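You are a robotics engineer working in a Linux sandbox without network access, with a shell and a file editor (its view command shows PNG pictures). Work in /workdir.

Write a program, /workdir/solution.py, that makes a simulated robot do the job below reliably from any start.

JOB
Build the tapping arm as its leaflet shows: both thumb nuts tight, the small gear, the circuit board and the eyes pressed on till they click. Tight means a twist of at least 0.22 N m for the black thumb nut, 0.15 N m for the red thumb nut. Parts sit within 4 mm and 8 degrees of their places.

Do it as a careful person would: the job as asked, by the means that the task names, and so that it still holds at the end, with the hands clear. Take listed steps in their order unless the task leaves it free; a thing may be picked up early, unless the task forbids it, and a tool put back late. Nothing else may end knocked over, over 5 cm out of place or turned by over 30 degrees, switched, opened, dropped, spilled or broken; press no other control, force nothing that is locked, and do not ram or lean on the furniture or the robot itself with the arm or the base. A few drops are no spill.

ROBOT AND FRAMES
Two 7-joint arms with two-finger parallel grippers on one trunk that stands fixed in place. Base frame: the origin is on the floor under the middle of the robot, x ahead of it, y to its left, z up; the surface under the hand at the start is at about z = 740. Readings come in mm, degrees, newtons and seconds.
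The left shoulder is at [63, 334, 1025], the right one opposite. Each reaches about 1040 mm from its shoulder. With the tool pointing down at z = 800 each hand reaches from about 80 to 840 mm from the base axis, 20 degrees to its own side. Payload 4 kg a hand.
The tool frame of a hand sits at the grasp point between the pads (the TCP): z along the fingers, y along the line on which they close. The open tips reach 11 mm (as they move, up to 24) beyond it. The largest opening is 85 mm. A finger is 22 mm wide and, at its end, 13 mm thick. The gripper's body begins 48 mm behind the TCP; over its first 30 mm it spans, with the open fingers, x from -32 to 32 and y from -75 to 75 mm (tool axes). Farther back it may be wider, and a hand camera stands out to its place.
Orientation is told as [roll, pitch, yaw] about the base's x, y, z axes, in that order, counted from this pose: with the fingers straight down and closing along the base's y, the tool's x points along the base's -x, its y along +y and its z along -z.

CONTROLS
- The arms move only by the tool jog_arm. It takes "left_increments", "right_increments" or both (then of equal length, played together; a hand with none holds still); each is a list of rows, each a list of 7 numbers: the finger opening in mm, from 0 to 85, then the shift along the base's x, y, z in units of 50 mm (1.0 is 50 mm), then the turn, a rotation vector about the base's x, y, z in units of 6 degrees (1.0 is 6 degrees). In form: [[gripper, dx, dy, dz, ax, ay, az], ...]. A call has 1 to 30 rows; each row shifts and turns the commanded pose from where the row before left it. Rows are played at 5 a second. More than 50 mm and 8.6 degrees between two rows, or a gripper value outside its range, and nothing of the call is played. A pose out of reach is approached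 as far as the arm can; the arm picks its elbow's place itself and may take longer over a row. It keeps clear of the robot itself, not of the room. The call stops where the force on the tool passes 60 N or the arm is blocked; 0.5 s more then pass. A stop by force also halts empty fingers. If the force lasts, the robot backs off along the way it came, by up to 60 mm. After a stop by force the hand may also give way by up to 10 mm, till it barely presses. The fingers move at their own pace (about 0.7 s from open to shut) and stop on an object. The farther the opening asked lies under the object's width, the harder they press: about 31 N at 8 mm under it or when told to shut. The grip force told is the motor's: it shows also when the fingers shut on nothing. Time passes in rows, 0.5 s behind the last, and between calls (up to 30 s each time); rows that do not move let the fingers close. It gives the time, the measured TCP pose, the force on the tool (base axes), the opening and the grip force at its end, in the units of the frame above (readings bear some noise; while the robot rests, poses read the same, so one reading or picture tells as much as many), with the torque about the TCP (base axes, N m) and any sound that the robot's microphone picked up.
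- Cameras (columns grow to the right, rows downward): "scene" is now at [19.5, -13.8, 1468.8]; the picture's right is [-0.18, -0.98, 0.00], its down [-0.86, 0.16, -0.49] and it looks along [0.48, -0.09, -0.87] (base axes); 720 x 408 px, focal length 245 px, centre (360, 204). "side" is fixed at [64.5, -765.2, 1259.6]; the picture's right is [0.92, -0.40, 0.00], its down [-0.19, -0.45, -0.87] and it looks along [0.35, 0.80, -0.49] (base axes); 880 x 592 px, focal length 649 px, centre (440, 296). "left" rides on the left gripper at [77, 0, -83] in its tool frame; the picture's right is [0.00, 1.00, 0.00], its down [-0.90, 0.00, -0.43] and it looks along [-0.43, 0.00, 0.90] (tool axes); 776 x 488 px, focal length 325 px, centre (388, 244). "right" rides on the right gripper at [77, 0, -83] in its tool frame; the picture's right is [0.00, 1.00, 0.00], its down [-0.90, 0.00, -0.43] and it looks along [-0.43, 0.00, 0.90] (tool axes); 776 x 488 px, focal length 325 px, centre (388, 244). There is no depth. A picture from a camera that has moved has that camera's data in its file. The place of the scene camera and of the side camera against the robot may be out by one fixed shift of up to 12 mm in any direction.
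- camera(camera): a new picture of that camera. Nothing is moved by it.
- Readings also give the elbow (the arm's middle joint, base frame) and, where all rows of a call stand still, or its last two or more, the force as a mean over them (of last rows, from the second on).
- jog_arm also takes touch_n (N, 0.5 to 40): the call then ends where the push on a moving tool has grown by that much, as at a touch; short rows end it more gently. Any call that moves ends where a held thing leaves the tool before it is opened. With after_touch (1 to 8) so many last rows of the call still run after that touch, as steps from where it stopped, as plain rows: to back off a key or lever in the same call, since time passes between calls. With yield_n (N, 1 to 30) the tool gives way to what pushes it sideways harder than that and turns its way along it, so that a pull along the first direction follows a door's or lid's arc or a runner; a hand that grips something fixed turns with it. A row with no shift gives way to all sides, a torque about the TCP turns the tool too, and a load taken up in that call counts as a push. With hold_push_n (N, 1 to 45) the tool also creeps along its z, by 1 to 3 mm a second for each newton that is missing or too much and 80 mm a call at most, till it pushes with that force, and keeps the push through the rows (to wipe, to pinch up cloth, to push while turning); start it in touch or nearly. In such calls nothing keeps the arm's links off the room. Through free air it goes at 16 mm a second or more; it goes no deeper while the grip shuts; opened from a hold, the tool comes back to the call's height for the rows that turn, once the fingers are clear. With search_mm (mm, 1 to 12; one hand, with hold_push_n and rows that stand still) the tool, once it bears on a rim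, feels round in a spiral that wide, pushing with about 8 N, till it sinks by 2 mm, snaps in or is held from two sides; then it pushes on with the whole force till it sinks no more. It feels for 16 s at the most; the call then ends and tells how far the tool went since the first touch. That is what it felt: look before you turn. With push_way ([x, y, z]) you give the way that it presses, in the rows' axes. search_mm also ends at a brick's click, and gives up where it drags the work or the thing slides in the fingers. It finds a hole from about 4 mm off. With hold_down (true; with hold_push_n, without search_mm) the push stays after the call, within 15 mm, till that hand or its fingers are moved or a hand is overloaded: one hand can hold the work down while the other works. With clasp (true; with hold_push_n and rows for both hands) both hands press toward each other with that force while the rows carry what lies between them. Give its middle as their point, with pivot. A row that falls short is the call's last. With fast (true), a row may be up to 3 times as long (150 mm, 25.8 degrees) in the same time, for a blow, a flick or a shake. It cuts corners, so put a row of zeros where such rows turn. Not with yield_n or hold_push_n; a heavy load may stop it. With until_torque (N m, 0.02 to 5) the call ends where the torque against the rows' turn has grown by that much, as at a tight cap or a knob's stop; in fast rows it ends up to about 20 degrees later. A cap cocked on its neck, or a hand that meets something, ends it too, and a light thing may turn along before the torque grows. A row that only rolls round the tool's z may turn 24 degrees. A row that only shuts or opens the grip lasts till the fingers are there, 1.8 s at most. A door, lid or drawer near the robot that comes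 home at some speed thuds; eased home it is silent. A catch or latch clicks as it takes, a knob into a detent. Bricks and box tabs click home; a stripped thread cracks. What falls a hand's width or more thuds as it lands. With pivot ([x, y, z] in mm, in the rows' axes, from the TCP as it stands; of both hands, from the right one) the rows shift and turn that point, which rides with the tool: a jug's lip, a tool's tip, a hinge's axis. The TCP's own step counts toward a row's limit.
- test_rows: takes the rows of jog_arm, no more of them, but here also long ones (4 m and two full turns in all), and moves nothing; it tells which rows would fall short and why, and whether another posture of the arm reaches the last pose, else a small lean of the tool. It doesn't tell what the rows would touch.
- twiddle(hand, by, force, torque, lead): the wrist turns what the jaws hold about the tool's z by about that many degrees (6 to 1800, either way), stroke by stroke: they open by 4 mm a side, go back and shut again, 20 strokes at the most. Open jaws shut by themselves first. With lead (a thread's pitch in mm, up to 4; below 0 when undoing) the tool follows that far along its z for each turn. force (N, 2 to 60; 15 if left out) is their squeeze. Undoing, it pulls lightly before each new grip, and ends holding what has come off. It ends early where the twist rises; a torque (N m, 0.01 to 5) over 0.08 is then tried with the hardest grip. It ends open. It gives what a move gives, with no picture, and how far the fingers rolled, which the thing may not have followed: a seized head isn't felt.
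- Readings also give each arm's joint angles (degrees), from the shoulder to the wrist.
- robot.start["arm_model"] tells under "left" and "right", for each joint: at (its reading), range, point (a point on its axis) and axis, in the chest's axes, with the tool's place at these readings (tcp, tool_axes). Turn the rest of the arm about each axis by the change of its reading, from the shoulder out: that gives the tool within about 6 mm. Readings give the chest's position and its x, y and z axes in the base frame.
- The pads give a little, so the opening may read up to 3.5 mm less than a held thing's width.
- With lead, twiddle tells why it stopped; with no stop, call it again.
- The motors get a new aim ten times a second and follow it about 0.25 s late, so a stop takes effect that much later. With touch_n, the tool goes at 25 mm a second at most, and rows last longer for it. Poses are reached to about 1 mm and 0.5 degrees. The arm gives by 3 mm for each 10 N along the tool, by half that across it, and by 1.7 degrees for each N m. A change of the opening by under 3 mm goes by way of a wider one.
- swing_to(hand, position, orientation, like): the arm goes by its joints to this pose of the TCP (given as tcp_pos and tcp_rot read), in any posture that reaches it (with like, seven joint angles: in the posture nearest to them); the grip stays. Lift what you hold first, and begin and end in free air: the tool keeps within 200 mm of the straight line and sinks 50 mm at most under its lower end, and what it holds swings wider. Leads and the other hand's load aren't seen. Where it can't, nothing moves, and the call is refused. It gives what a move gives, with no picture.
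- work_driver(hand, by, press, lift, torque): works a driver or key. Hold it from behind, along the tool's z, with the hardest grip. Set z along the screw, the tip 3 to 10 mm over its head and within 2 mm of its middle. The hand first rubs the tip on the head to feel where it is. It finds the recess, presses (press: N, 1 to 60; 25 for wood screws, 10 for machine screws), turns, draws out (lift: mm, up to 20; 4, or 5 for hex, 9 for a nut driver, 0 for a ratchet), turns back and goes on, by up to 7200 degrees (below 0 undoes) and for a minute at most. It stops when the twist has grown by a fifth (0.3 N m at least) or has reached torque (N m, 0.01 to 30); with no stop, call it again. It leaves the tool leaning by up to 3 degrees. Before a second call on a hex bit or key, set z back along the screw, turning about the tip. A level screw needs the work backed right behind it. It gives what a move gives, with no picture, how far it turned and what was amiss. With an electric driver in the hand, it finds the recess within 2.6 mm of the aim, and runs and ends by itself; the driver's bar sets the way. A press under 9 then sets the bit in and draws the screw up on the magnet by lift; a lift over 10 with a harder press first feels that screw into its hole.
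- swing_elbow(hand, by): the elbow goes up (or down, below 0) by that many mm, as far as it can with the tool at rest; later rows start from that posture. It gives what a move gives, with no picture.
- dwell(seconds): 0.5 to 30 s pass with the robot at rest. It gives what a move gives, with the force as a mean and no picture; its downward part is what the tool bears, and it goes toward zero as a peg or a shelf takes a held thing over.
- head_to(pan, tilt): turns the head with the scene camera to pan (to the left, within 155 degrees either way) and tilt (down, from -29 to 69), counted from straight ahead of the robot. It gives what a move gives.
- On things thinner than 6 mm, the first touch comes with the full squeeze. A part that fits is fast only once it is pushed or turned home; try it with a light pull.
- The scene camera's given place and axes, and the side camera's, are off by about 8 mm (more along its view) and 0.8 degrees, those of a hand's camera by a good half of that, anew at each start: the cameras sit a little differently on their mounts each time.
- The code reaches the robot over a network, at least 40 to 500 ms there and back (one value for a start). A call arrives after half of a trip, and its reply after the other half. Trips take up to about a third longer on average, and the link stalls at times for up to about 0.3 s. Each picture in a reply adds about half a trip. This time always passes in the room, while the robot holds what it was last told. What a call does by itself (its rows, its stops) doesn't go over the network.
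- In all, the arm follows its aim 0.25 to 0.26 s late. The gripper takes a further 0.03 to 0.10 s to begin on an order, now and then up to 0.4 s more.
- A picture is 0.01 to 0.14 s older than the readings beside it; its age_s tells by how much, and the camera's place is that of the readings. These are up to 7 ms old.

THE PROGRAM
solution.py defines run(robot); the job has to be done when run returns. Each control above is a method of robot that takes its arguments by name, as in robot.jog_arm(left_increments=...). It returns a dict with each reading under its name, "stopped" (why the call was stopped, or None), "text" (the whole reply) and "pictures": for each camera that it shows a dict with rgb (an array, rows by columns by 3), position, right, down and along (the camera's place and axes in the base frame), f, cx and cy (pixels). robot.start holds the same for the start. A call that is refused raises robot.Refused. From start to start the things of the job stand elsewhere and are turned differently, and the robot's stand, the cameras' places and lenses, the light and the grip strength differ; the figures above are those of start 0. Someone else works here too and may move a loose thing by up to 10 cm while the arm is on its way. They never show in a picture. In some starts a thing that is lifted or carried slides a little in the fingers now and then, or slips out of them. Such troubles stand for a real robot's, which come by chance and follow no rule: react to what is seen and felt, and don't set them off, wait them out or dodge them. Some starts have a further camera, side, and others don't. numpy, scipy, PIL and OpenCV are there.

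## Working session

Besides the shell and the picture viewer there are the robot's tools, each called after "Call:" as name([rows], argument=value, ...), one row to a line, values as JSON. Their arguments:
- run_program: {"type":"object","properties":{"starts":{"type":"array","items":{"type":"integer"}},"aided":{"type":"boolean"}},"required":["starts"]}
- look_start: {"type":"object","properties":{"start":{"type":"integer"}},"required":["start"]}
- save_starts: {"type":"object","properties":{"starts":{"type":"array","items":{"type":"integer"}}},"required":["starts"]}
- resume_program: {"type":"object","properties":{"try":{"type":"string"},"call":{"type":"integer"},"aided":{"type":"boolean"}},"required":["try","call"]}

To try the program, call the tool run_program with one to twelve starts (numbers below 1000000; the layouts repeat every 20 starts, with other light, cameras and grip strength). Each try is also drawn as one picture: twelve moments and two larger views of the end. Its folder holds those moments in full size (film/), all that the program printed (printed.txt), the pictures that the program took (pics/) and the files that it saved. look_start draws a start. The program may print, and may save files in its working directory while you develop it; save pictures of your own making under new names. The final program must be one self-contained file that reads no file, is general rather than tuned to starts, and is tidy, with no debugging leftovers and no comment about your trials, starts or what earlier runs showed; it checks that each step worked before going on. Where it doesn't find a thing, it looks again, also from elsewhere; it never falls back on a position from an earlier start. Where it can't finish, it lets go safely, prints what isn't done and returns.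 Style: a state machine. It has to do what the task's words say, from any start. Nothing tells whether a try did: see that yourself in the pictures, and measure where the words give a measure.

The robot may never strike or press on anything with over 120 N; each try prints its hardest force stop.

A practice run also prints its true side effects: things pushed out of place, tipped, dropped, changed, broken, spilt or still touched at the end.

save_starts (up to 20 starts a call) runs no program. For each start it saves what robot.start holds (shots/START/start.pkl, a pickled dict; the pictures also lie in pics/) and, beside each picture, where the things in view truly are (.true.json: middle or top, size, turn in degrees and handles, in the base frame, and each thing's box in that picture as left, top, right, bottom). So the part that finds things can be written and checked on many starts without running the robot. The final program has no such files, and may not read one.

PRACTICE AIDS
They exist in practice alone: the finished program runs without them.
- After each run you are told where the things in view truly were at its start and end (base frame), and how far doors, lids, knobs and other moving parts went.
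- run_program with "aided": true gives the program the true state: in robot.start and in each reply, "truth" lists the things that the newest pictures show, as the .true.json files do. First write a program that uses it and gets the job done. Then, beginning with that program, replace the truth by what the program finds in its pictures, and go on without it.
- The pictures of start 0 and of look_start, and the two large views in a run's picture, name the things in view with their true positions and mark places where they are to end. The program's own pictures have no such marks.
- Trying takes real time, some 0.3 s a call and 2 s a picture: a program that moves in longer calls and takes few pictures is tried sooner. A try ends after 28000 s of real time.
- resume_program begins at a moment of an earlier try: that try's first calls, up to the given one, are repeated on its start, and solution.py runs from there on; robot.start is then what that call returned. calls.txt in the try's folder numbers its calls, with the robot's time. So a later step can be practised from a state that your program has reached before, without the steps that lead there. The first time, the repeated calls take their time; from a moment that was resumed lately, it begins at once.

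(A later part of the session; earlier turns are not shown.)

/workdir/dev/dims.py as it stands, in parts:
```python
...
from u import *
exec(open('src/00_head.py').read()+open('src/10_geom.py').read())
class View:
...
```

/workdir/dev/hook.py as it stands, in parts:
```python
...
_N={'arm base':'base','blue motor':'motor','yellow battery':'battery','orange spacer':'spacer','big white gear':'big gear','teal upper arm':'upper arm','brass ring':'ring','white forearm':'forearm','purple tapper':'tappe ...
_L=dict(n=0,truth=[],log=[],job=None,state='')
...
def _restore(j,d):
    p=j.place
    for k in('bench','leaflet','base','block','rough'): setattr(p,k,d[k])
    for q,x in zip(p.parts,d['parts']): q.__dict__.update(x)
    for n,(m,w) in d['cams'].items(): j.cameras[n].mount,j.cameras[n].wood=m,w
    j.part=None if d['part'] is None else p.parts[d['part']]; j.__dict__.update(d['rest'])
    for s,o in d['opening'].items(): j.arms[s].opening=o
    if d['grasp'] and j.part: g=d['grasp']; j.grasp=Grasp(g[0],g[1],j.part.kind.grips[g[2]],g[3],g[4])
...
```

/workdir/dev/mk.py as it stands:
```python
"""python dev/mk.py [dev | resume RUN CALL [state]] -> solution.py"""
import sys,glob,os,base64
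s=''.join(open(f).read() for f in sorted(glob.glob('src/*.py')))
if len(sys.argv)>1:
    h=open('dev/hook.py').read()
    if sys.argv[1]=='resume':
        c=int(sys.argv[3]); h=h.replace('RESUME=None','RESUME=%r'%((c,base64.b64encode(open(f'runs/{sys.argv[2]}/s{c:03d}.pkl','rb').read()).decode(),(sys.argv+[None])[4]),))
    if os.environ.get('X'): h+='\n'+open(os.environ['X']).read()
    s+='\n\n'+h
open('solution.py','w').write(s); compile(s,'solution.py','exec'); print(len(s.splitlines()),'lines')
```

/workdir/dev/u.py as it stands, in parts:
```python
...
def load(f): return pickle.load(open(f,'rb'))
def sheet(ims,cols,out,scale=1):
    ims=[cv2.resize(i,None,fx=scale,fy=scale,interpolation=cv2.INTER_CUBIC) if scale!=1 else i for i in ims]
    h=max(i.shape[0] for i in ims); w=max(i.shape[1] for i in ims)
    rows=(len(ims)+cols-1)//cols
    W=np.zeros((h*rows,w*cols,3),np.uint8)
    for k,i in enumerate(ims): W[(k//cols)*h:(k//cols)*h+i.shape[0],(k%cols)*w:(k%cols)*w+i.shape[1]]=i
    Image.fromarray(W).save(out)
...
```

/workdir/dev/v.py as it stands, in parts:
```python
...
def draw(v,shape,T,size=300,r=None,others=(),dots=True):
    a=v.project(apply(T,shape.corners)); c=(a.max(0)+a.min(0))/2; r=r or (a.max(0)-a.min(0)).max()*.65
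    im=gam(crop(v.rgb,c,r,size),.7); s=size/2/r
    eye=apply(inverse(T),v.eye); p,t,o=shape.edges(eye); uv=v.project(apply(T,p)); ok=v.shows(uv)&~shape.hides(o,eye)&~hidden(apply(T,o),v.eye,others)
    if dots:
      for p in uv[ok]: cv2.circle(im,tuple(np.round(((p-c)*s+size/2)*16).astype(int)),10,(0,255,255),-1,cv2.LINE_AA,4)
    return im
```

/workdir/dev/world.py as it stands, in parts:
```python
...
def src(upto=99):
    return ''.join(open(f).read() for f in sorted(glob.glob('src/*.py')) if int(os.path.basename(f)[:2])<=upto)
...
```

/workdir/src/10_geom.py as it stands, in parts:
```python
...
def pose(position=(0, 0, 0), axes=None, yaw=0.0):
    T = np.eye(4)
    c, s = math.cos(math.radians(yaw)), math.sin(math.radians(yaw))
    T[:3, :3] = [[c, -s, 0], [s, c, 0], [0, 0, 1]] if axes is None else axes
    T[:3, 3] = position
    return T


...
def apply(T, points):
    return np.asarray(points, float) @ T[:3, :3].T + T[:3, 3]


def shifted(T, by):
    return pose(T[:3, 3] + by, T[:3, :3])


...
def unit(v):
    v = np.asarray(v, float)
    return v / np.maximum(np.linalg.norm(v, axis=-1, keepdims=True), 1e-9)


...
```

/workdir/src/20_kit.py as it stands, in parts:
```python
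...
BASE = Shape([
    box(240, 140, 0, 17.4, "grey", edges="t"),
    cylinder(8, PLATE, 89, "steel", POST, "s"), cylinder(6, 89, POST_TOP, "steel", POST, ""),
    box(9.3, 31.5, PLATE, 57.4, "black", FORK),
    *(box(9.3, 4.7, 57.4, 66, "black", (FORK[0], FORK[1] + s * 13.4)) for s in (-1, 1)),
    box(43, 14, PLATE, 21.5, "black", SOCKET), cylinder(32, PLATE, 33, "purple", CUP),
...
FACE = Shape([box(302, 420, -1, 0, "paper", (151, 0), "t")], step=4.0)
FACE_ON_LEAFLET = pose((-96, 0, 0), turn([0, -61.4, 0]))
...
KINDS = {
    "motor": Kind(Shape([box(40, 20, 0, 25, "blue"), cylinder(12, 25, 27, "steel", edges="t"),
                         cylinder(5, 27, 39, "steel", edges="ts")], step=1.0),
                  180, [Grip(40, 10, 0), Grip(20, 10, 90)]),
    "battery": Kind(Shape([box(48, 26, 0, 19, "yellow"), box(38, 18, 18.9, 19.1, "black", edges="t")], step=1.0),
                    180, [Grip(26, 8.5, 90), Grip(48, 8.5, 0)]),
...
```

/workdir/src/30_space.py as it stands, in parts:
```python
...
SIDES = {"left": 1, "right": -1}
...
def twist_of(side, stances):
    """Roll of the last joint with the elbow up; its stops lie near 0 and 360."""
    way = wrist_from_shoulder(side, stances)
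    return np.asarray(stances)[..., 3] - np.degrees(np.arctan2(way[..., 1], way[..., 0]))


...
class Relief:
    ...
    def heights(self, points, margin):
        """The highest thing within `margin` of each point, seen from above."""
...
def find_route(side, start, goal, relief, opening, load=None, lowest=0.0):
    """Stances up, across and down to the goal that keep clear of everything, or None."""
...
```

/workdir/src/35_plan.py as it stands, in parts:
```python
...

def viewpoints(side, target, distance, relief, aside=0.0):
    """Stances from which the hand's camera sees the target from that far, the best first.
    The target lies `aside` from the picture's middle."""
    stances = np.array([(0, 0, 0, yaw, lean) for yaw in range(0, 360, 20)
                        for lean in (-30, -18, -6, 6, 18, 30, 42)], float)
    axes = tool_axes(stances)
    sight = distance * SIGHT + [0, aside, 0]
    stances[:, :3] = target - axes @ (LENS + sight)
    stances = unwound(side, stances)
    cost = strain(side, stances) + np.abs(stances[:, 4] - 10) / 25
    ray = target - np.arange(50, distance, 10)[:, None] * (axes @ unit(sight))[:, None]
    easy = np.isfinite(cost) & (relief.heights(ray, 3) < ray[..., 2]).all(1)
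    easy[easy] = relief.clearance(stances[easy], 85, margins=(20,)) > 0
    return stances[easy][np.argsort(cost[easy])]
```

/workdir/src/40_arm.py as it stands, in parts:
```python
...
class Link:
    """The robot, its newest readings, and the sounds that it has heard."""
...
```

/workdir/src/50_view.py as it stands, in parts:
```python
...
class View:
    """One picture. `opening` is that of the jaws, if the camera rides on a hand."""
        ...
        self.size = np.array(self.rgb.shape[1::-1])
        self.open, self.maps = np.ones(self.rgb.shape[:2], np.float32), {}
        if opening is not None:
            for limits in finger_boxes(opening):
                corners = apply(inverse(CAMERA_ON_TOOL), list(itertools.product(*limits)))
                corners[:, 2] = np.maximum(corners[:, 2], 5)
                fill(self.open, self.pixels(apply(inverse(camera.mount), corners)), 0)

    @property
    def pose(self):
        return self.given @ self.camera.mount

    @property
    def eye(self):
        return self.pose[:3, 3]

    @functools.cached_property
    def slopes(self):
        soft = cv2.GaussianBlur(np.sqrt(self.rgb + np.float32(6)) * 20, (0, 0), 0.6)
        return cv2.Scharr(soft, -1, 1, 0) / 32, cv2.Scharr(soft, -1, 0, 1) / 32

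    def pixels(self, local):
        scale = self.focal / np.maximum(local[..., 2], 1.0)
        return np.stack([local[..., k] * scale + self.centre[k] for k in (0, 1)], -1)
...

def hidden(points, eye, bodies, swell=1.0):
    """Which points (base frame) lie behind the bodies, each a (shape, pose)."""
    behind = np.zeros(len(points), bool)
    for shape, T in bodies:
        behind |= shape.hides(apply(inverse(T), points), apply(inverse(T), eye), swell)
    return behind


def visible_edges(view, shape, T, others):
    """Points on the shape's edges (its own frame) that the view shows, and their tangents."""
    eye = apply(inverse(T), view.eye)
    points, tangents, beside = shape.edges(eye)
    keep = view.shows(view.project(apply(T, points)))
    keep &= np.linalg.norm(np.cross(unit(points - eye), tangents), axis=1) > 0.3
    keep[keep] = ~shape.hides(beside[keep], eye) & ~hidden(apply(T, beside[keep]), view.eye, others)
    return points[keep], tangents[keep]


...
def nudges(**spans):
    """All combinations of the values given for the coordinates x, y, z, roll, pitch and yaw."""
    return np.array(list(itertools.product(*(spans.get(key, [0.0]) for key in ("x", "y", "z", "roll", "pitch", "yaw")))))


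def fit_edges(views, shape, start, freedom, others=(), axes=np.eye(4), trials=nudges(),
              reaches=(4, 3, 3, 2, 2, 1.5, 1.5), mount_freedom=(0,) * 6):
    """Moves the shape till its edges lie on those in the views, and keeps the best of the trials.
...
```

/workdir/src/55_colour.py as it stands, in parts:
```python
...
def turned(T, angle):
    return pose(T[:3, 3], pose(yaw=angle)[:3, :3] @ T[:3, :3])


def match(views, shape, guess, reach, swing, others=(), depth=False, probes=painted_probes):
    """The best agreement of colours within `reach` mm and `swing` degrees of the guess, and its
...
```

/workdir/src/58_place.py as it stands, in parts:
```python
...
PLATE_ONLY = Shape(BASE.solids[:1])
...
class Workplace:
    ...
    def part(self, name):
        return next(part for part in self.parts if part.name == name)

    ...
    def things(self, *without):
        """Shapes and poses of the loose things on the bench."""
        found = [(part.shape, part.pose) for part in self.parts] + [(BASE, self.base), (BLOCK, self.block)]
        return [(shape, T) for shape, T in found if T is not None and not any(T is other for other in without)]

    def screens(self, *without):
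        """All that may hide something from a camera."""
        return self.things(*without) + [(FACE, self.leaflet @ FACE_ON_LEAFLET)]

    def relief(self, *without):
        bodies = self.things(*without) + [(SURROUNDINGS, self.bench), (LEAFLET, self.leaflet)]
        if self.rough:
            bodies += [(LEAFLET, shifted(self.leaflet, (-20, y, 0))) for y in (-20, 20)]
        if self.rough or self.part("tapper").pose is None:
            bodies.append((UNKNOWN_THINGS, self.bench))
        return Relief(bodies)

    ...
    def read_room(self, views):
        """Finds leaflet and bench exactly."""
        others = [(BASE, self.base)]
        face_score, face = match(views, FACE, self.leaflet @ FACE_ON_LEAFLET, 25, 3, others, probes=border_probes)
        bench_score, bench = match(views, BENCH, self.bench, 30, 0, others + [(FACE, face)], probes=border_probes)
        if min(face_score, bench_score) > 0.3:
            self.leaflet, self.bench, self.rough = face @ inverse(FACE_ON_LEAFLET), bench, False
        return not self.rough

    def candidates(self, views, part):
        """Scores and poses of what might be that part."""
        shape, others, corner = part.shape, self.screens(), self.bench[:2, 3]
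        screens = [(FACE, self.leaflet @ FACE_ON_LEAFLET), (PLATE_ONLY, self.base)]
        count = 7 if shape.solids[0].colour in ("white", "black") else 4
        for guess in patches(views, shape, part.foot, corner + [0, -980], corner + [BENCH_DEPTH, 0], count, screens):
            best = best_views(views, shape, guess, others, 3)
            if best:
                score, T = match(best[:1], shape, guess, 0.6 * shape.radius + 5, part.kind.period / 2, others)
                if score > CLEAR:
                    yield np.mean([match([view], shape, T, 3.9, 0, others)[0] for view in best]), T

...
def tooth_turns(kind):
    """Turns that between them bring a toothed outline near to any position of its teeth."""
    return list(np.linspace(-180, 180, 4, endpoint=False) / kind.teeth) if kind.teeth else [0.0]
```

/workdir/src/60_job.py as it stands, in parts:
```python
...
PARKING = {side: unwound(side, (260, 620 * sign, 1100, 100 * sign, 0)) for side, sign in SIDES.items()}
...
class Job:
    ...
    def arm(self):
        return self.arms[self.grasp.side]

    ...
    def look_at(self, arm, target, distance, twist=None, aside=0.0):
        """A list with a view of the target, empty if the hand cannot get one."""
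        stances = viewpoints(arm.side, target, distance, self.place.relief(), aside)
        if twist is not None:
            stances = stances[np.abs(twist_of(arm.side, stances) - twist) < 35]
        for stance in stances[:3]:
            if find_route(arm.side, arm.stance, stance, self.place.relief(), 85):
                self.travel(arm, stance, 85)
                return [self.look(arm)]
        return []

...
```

Call:
run_program(starts=[13], aided=true)

```text
start 13: the program ran to its end; ended at 42 s after 13 calls; force stops 0; side effects: none; picture: runs/012_start13/film.png
truly, at the start (base frame, mm): arm base middle [542.0, 16.0, 786.0], turned -86.0 degrees; blue motor middle [430.0, 191.0, 759.0], turned -93.0 degrees; yellow battery middle [588.0, 289.0, 749.0], turned 108.0 degrees; orange spacer middle [608.0, 234.0, 754.0], turned -9.0 degrees; big white gear middle [490.0, 273.0, 745.0], turned -110.0 degrees; teal upper arm middle [652.0, -350.0, 759.0], turned 170.0 degrees; brass ring middle [384.0, 128.0, 744.0], turned 52.0 degrees; white forearm middle [421.0, -203.0, 750.0], turned -108.0 degrees; purple tapper middle [505.0, -340.0, 790.0], turned -90.0 degrees; small red gear middle [396.0, 245.0, 746.0], turned 126.0 degrees; green circuit board middle [408.0, 46.0, 746.0], turned 116.0 degrees; black thumb nut middle [469.0, -441.0, 747.0], turned -61.0 degrees; red thumb nut middle [513.0, -283.0, 746.0], turned -168.0 degrees; googly eye middle [716.0, -281.0, 747.0], turned -36.0 degrees; googly eye middle [565.0, -180.0, 747.0], turned -7.0 degrees; leaflet middle [742.0, -10.0, 873.0], turned -90.0 degrees
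truly, at the end (base frame, mm): arm base middle [542.0, 16.0, 786.0], turned -86.0 degrees; blue motor middle [430.0, 191.0, 759.0], turned -93.0 degrees; yellow battery middle [588.0, 289.0, 749.0], turned 108.0 degrees; orange spacer middle [608.0, 234.0, 754.0], turned -9.0 degrees; big white gear middle [490.0, 273.0, 745.0], turned -110.0 degrees; teal upper arm middle [652.0, -350.0, 759.0], turned 170.0 degrees; brass ring middle [384.0, 128.0, 744.0], turned 52.0 degrees; white forearm middle [421.0, -203.0, 750.0], turned -108.0 degrees; purple tapper middle [505.0, -340.0, 790.0], turned -90.0 degrees; small red gear middle [396.0, 245.0, 746.0], turned 126.0 degrees; green circuit board middle [408.0, 46.0, 746.0], turned 116.0 degrees; black thumb nut middle [469.0, -441.0, 747.0], turned -61.0 degrees; red thumb nut middle [513.0, -283.0, 746.0], turned -168.0 degrees; googly eye middle [716.0, -281.0, 747.0], turned -36.0 degrees; googly eye middle [565.0, -180.0, 747.0], turned -7.0 degrees; lid middle [600.0, 570.0, 908.0], turned -95.0 degrees
6 overview   
7 survey scene[0. 0. 0.] left[0. 0. 0.] right[0. 0. 0.] base:[-10.3   4.8   0. ] y1.5 missing ['battery', 'motor', 'board', 'small gear', 'spacer', 'big gear', 'upper arm', 'ring', 'black nut', 'forearm', 'tapper', 'red nut', 'eye', 'eye']  
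survey: the left hand's camera did not find the base
7 recover   
7 overview   
8 survey scene[0. 0. 0.] left[0. 0. 0.] right[0. 0. 0.] base:[-10.3   4.8   0. ] y1.5 missing ['battery', 'motor', 'board', 'small gear', 'spacer', 'big gear', 'upper arm', 'ring', 'black nut', 'forearm', 'tapper', 'red nut', 'eye', 'eye']  
survey: the left hand's camera did not find the base
8 recover   
8 overview   
9 survey scene[0. 0. 0.] left[0. 0. 0.] right[0. 0. 0.] base:[-10.3   4.8   0. ] y1.5 missing ['battery', 'motor', 'board', 'small gear', 'spacer', 'big gear', 'upper arm', 'ring', 'black nut', 'forearm', 'tapper', 'red nut', 'eye', 'eye']  
survey: the left hand's camera did not find the base
9 recover   
9 overview   
10 survey scene[0. 0. 0.] left[0. 0. 0.] right[0. 0. 0.] base:[-10.3   4.8   0. ] y1.5 missing ['battery', 'motor', 'board', 'small gear', 'spacer', 'big gear', 'upper arm', 'ring', 'black nut', 'forearm', 'tapper', 'red nut', 'eye', 'eye']  
survey: the left hand's camera did not find the base
10 recover   
10 overview   
11 survey scene[0. 0. 0.] left[0. 0. 0.] right[0. 0. 0.] base:[-10.3   4.8   0. ] y1.5 missing ['battery', 'motor', 'board', 'small gear', 'spacer', 'big gear', 'upper arm', 'ring', 'black nut', 'forearm', 'tapper', 'red nut', 'eye', 'eye']  
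survey: the left hand's camera did not find the base
11 recover   
11 overview   
12 survey scene[0. 0. 0.] left[0. 0. 0.] right[0. 0. 0.] base:[-10.3   4.8   0. ] y1.5 missing ['battery', 'motor', 'board', 'small gear', 'spacer', 'big gear', 'upper arm', 'ring', 'black nut', 'forearm', 'tapper', 'red nut', 'eye', 'eye']  
survey: the left hand's camera did not find the base
12 recover   
12 overview   
13 survey scene[0. 0. 0.] left[0. 0. 0.] right[0. 0. 0.] base:[-10.3   4.8   0. ] y1.5 missing ['battery', 'motor', 'board', 'small gear', 'spacer', 'big gear', 'upper arm', 'ring', 'black nut', 'forearm', 'tapper', 'red nut', 'eye', 'eye']  
survey: the left hand's camera did not find the base
Not done: battery, motor, board, small gear, spacer, big gear, upper arm, ring, black nut, forearm, tapper, red nut, eye, eye
13 give_up   
END clock 17.1 calls 13
```

```bash
cd /workdir && python - <<'E'
s=open('src/35_plan.py').read()
s=s.replace('def viewpoints(side, target, distance, relief, aside=0.0):','def viewpoints(side, target, distance, relief, screens, aside=0.0):')
s=s.replace('''    ray = target - np.arange(50, distance, 10)[:, None] * (axes @ unit(sight))[:, None]
    easy = np.isfinite(cost) & (relief.heights(ray, 3) < ray[..., 2]).all(1)
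''','''    easy = np.isfinite(cost) & ~hidden(target - axes @ sight, target, screens, 15)
''')
open('src/35_plan.py','w').write(s)
s=open('src/50_view.py').read()
old=s[s.index('def hidden'):s.index('def visible_edges')]
s=s.replace(old,''); open('src/50_view.py','w').write(s)
s=open('src/10_geom.py').read().rstrip('\n')+'\n\n\n'+old.rstrip('\n')+'\n'; open('src/10_geom.py','w').write(s)
s=open('src/58_place.py').read()
s=s.replace('''    def screens(self, *without):
        """All that may hide something from a camera."""
        return self.things(*without) + [(FACE, self.leaflet @ FACE_ON_LEAFLET)]
''','''    @property
    def face(self):
        return FACE, self.leaflet @ FACE_ON_LEAFLET

    def screens(self, *without):
        """All that may hide something from a camera."""
        return self.things(*without) + [self.face]
''').replace("screens = [(FACE, self.leaflet @ FACE_ON_LEAFLET), (PLATE_ONLY, self.base)]","screens = [self.face, (PLATE_ONLY, self.base)]").replace("match(views, FACE, self.leaflet @ FACE_ON_LEAFLET, 25, 3,","match(views, *self.face, 25, 3,")
open('src/58_place.py','w').write(s)
s=open('src/60_job.py').read()
s=s.replace('''        stances = viewpoints(arm.side, target, distance, self.place.relief(), aside)
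''','''        relief = self.place.relief()
        stances = viewpoints(arm.side, target, distance, relief, [self.place.face], aside)
''').replace("if find_route(arm.side, arm.stance, stance, self.place.relief(), 85):","if find_route(arm.side, arm.stance, stance, relief, 85):")
open('src/60_job.py','w').write(s)
E
python dev/mk.py dev; cat > dev/r.py <<'E'
import sys; sys.path.insert(0,'dev')
from world import *
exec(src(99)); exec(open('dev/hook.py').read().split('_call=Link.call')[0]); exec('def _snap'+open('dev/hook.py').read().split('def _snap')[1].split('_fit=fit_edges')[0])
class FakeRobot:
    start={f'{s}_width':85 for s in SIDES}
    class Refused(Exception): pass
def job(run,call):
    j=Job(FakeRobot()); n,d=load(f'runs/{run}/s{call:03d}.pkl'); _restore(j,d); return j
def view(run,call):
    d=load(f'runs/{run}/v{call:03d}.pkl'); j=Job(FakeRobot()); _restore(j,d['snap']); _L['truth']=d['truth']
    return j,View(j.cameras[d['side']],d['pic'],d['width'].get(d['side'])),d
def calls(run): return sorted(int(os.path.basename(f)[1:-4]) for f in glob.glob(f'runs/{run}/v*.pkl'))
exec('def draw'+open('dev/v.py').read().split('def draw')[1])
def tpose(name,near=None):
    c=[t for t in _L['truth'] if _N.get(t['name'])==name and 'centre' in t]
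    if not c: return None
    t=min(c,key=lambda t:0 if near is None else np.linalg.norm(near[:3,3]-t['centre'])); sh=BASE if name=='base' else KINDS[name].shape
    return pose(t['centre'],yaw=t.get('yaw',0))@pose(-sh.middle)
E
python - <<'E'
import sys; sys.path.insert(0,'/workdir/dev')
from r import *
j=job('012_start13',7); p=j.place; R=p.relief()
for side in SIDES:
    for k,tw in enumerate((60,120,180,180,240,300)):
        S=viewpoints(side,apply(p.base,(0,0,25)),270,R,[p.face],90*(-1)**k); S=S[np.abs(twist_of(side,S)-tw)<35]; print(side,tw,len(S),S[:1],len(S) and find_route(side,PARKING[side],S[0],R,85) is not None)
E
```

```text
1613 lines
left 60 14 [[616.6 -12.1 939.   60.    6. ]] True
left 120 21 [[460.7  77.9 939.   60.    6. ]] True
left 180 13 [[578.8  98.7 939.  140.    6. ]] True
left 180 15 [[487.8 -59.  939.  160.    6. ]] True
left 240 19 [[463.1  80.8 939.  220.    6. ]] True
left 300 17 [[551.4 -80.1 932.3 220.   18. ]] True
right 60 14 [[551.4 121.8 932.3 140.   18. ]] True
right 120 20 [[463.1 -39.1 939.  140.    6. ]] True
right 180 15 [[487.8 100.6 939.  200.    6. ]] True
right 180 14 [[602.6 -36.3 939.  240.    6. ]] True
right 240 20 [[460.7 -36.3 939.  300.    6. ]] True
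right 300 15 [[509.1 110.8 938.1 360.   -6. ]] True
```

Call:
run_program(starts=[13], aided=true)

```text
start 13: the program ran to its end; ended at 438 s after 204 calls; force stops 0; side effects: none; picture: runs/013_start13/film.png
truly, at the start (base frame, mm): arm base middle [542.0, 16.0, 786.0], turned -86.0 degrees; blue motor middle [430.0, 191.0, 759.0], turned -93.0 degrees; yellow battery middle [588.0, 289.0, 749.0], turned 108.0 degrees; orange spacer middle [608.0, 234.0, 754.0], turned -9.0 degrees; big white gear middle [490.0, 273.0, 745.0], turned -110.0 degrees; teal upper arm middle [652.0, -350.0, 759.0], turned 170.0 degrees; brass ring middle [384.0, 128.0, 744.0], turned 52.0 degrees; white forearm middle [421.0, -203.0, 750.0], turned -108.0 degrees; purple tapper middle [505.0, -340.0, 790.0], turned -90.0 degrees; small red gear middle [396.0, 245.0, 746.0], turned 126.0 degrees; green circuit board middle [408.0, 46.0, 746.0], turned 116.0 degrees; black thumb nut middle [469.0, -441.0, 747.0], turned -61.0 degrees; red thumb nut middle [513.0, -283.0, 746.0], turned -168.0 degrees; googly eye middle [716.0, -281.0, 747.0], turned -36.0 degrees; googly eye middle [565.0, -180.0, 747.0], turned -7.0 degrees; leaflet middle [742.0, -10.0, 873.0], turned -90.0 degrees
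truly, at the end (base frame, mm): arm base middle [542.0, 16.0, 786.0], turned -86.0 degrees; blue motor middle [520.0, 80.0, 777.0], turned -86.0 degrees; yellow battery middle [504.0, 2.0, 767.0], turned 94.0 degrees; orange spacer middle [557.0, 83.0, 772.0], turned 56.0 degrees; big white gear middle [490.0, 273.0, 745.0], turned -110.0 degrees; teal upper arm middle [652.0, -350.0, 759.0], turned 170.0 degrees; brass ring middle [384.0, 128.0, 744.0], turned 52.0 degrees; white forearm middle [421.0, -203.0, 750.0], turned -108.0 degrees; purple tapper middle [505.0, -340.0, 790.0], turned -90.0 degrees; small red gear middle [520.0, 80.0, 793.0], turned 130.0 degrees; green circuit board middle [595.0, -60.0, 764.0], turned -86.0 degrees; black thumb nut middle [469.0, -441.0, 747.0], turned -61.0 degrees; red thumb nut middle [513.0, -283.0, 746.0], turned -168.0 degrees; googly eye middle [716.0, -281.0, 747.0], turned -36.0 degrees; googly eye middle [565.0, -180.0, 747.0], turned -7.0 degrees; biscuit tin middle [600.0, 570.0, 862.0], turned -95.0 degrees
[ 0.9 -0.2 -0. ] y0.2 boa=0.67 bas=0.48 
    > 129 jog_arm TOUCH snap
128 lower gap -0.7 F[-2.1  0.3 -0.8]  
129 press gap -0.7 F[-3.1 -0.1  0.9]  
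130 release board:[ 0.6 -1.   0. ] y0.0 base:[ 1.  -0.3 -0. ] y0.2 bas=0.51 boa=0.79 
133 choose == small gear left 0.6 w21 lean 0  
133 approach small gear:[-2.3  0.3  0.5] sma=0.36 
138 take w20.9  
144 align small gear:[-2.3 -1.3 -0.6] base:[-1.5  0.1 -0. ] y0.2 motor:[-1.6  0.4  0.5] y1.8 sma=0.30 bas=0.43 mot=0.38 
    > 147 jog_arm TOUCH 
    > 148 jog_arm stopped in row 5 (left hand): it sank and bears again, or is held from two sides; the commanded pose is now the measured one snap
    > 149 jog_arm TOUCH 
146 lower gap 0.7 F[-0.1  0.3  1.1]  
149 press gap 0.7 F[0.1 0.6 2.4]  
150 release small gear:[-1.9 -0.6 -1. ] base:[-1.4 -0.2 -0. ] y0.2 bas=0.51 sma=0.30 
153 choose == spacer left 0.8 w21 lean 0  
153 approach spacer:[-1.  -0.2  0.5] spa=0.69 
156 take w19.1  
162 align spacer:[-1.1  0.1  0.4] t1/1 base:[-1.7 -0.2 -0. ] y0.2 spa=0.68 bas=0.49 
    > 166 jog_arm TOUCH 
    > 167 jog_arm stopped in row 5 (left hand): it sank and bears again, or is held from two sides; the commanded pose is now the measured one 
    > 168 jog_arm TOUCH 
165 lower gap 0.9 F[-0.6 -0.3  0.1]  
168 release spacer:[-1.1 -0.2  0.5] base:[-1.7 -0.  -0. ] y0.2 bas=0.45 spa=0.60 
171 choose == big gear left 0.0 w50 lean 0  
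171 approach big gear:[-3. -0.  0.] big=0.21 
approach: the big gear is not where it was
174 recover   
176 choose == big gear left 0.0 w50 lean 0  
176 approach big gear:[-3.5 -0.   0. ] big=0.22 
approach: the big gear is not where it was
179 recover   
181 choose == big gear left 0.0 w50 lean 0  
181 approach big gear:[-3.5 -0.   0. ] big=0.21 
approach: the big gear is not where it was
184 recover   
186 choose == big gear left 0.0 w50 lean 0  
186 approach big gear:[-3. -0.  0.] big=0.22 
approach: the big gear is not where it was
189 recover   
191 choose == big gear left 0.0 w50 lean 0  
191 approach big gear:[-3.5 -0.   0. ] big=0.22 
approach: the big gear is not where it was
194 recover   
196 choose == big gear left 0.0 w50 lean 0  
196 approach big gear:[-3.5 -0.   0. ] big=0.22 
approach: the big gear is not where it was
199 recover   
201 choose == big gear left 0.0 w50 lean 0  
201 approach big gear:[-3.5 -0.   0. ] big=0.23 
approach: the big gear is not where it was
Not done: big gear, upper arm, ring, black nut, forearm, tapper, red nut, eye, eye
204 give_up   
END clock 437.7 calls 204
```

```bash
cd /workdir && head -22 runs/013_start13/printed.txt | cut -c1-220; cat > dev/t7.py <<'E'
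from r import *
run='013_start13'; C=calls(run); ims=[]
for c in C:
    j,v,d=view(run,c)
    if d['state']=='approach' and j.part.name in('small gear','big gear','spacer') and len(ims)<3:
        p=j.part; T=tpose(p.name); 
        f=max((fit_edges([v],p.shape,turned(shifted(T,(-1,0,0)),a),(3,3,5,0,0,5),trials=nudges(x=(0,-1.5,1.5),y=(0,-1.5,1.5),z=(0,-3,3))) for a in tooth_turns(p.kind)),key=lambda f:f.support)
        print(c,p.name,f.support,f.pose[:3,3]-T[:3,3]); ims.append(draw(v,p.shape,f.pose,400))
sheet(ims,3,'dev/t.png')
E
python dev/t7.py
```

```text
6 overview   
7 survey scene[0. 0. 0.] left[-2.6  4.7 -4.1] right[ 2.8 -1.4 -2.9] base:[ 0.4 -0.3 -0. ] y0.1 missing [] bas=0.49 [39s]
57 choose == battery left 3.3 w48 lean 0  
57 approach battery:[-2.  -0.3  0.5] y0.1 bat=0.47 
62 take w48.1  
68 align battery:[-3.6 -0.2 -1.9] y0.3 base:[ 0.4 -0.3 -0. ] y0.1 bat=0.49 bas=0.29 
align: the base is not where it was
69 recover   
72 align battery:[-5.   0.1 -3.9] y-0.1 base:[ 0.4 -0.3 -0. ] y0.1 bat=0.66 bas=0.30 
align: the base is not where it was
73 recover   
76 align battery:[-5.1 -0.  -4.2] y0.2 t0/1 base:[ 0.4 -0.3 -0. ] y0.1 bat=0.64 bas=0.30 
align: the base is not where it was
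77 recover   
80 align battery:[-5.1  0.4 -4. ] y0.1 t0/1 base:[ 0.4 -0.3 -0. ] y0.1 bat=0.66 bas=0.29 
align: the base is not where it was
81 recover   
84 align battery:[-5.3  0.6 -4.6] y0.1 t0/1 base:[-2.2 -0.  -0. ] y-0.4 bat=0.70 bas=0.33 
    > 87 jog_arm TOUCH 
    > 88 jog_arm stopped in row 5 (left hand): it sank and bears again, or is held from two sides; the commanded pose is now the measured one 
86 lower gap -4.4 F[-0.4  0.1  0.2]  
89 release battery:[-2.3 -0.2  0.6] y0.3 base:[-2.2  0.2 -0. ] y-0.2 bas=0.33 bat=0.65 
138 small gear 0.644294757897699 [ 2.5  2.  11.4]
156 spacer 0.7501455431420222 [-1.2  0.3 -0.7]
174 big gear 0.8985310251368117 [ 3.2  0.2 11.3]
```

```bash
cd /workdir && ls && ls src dev runs && wc -l src/*
```

```text
dev
pics
runs
shots
solution.py
src
start0
dev:
all_side.png
base_x.pkl
base_x2.pkl
cal1.py
calib0.py
colstats.pkl
dims.py
fitbase.py
fitbase2.py
fitparts.py
hook.py
leaf_0_10.png
leaf_0_110.png
leaf_0_210.png
leaf_1_10.png
leaf_1_110.png
leaf_1_210.png
leaf_2_10.png
leaf_2_110.png
leaf_2_210.png
lib0.py
mk.py
mounts.pkl
offplan.py
ortho.py
r.py
room.py
stats.py
t.png
t1.py
t2.png
t2.py
t3.py
t4.py
t5.py
t6.py
t7.py
tab.py
tri.py
u.py
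v.py
world.py
x1.py
x2.py
x3.py
x3b.py
x4.py
x4b.py
x5.py
x5b.py
xh.py

runs:
002_start1
003_start3
004_start3
005_start14
006_start13
007_start13
008_start13
009_start13
010_start13
011_start0
011_start11
011_start15
011_start18
011_start2
011_start4
011_start7
011_start8
012_start13
013_start13

src:
00_head.py
10_geom.py
20_kit.py
30_space.py
35_plan.py
40_arm.py
50_view.py
55_colour.py
58_place.py
60_job.py
   10 src/00_head.py
  193 src/10_geom.py
  136 src/20_kit.py
  162 src/30_space.py
  119 src/35_plan.py
   96 src/40_arm.py
  145 src/50_view.py
  182 src/55_colour.py
  200 src/58_place.py
  305 src/60_job.py
 1548 total
```

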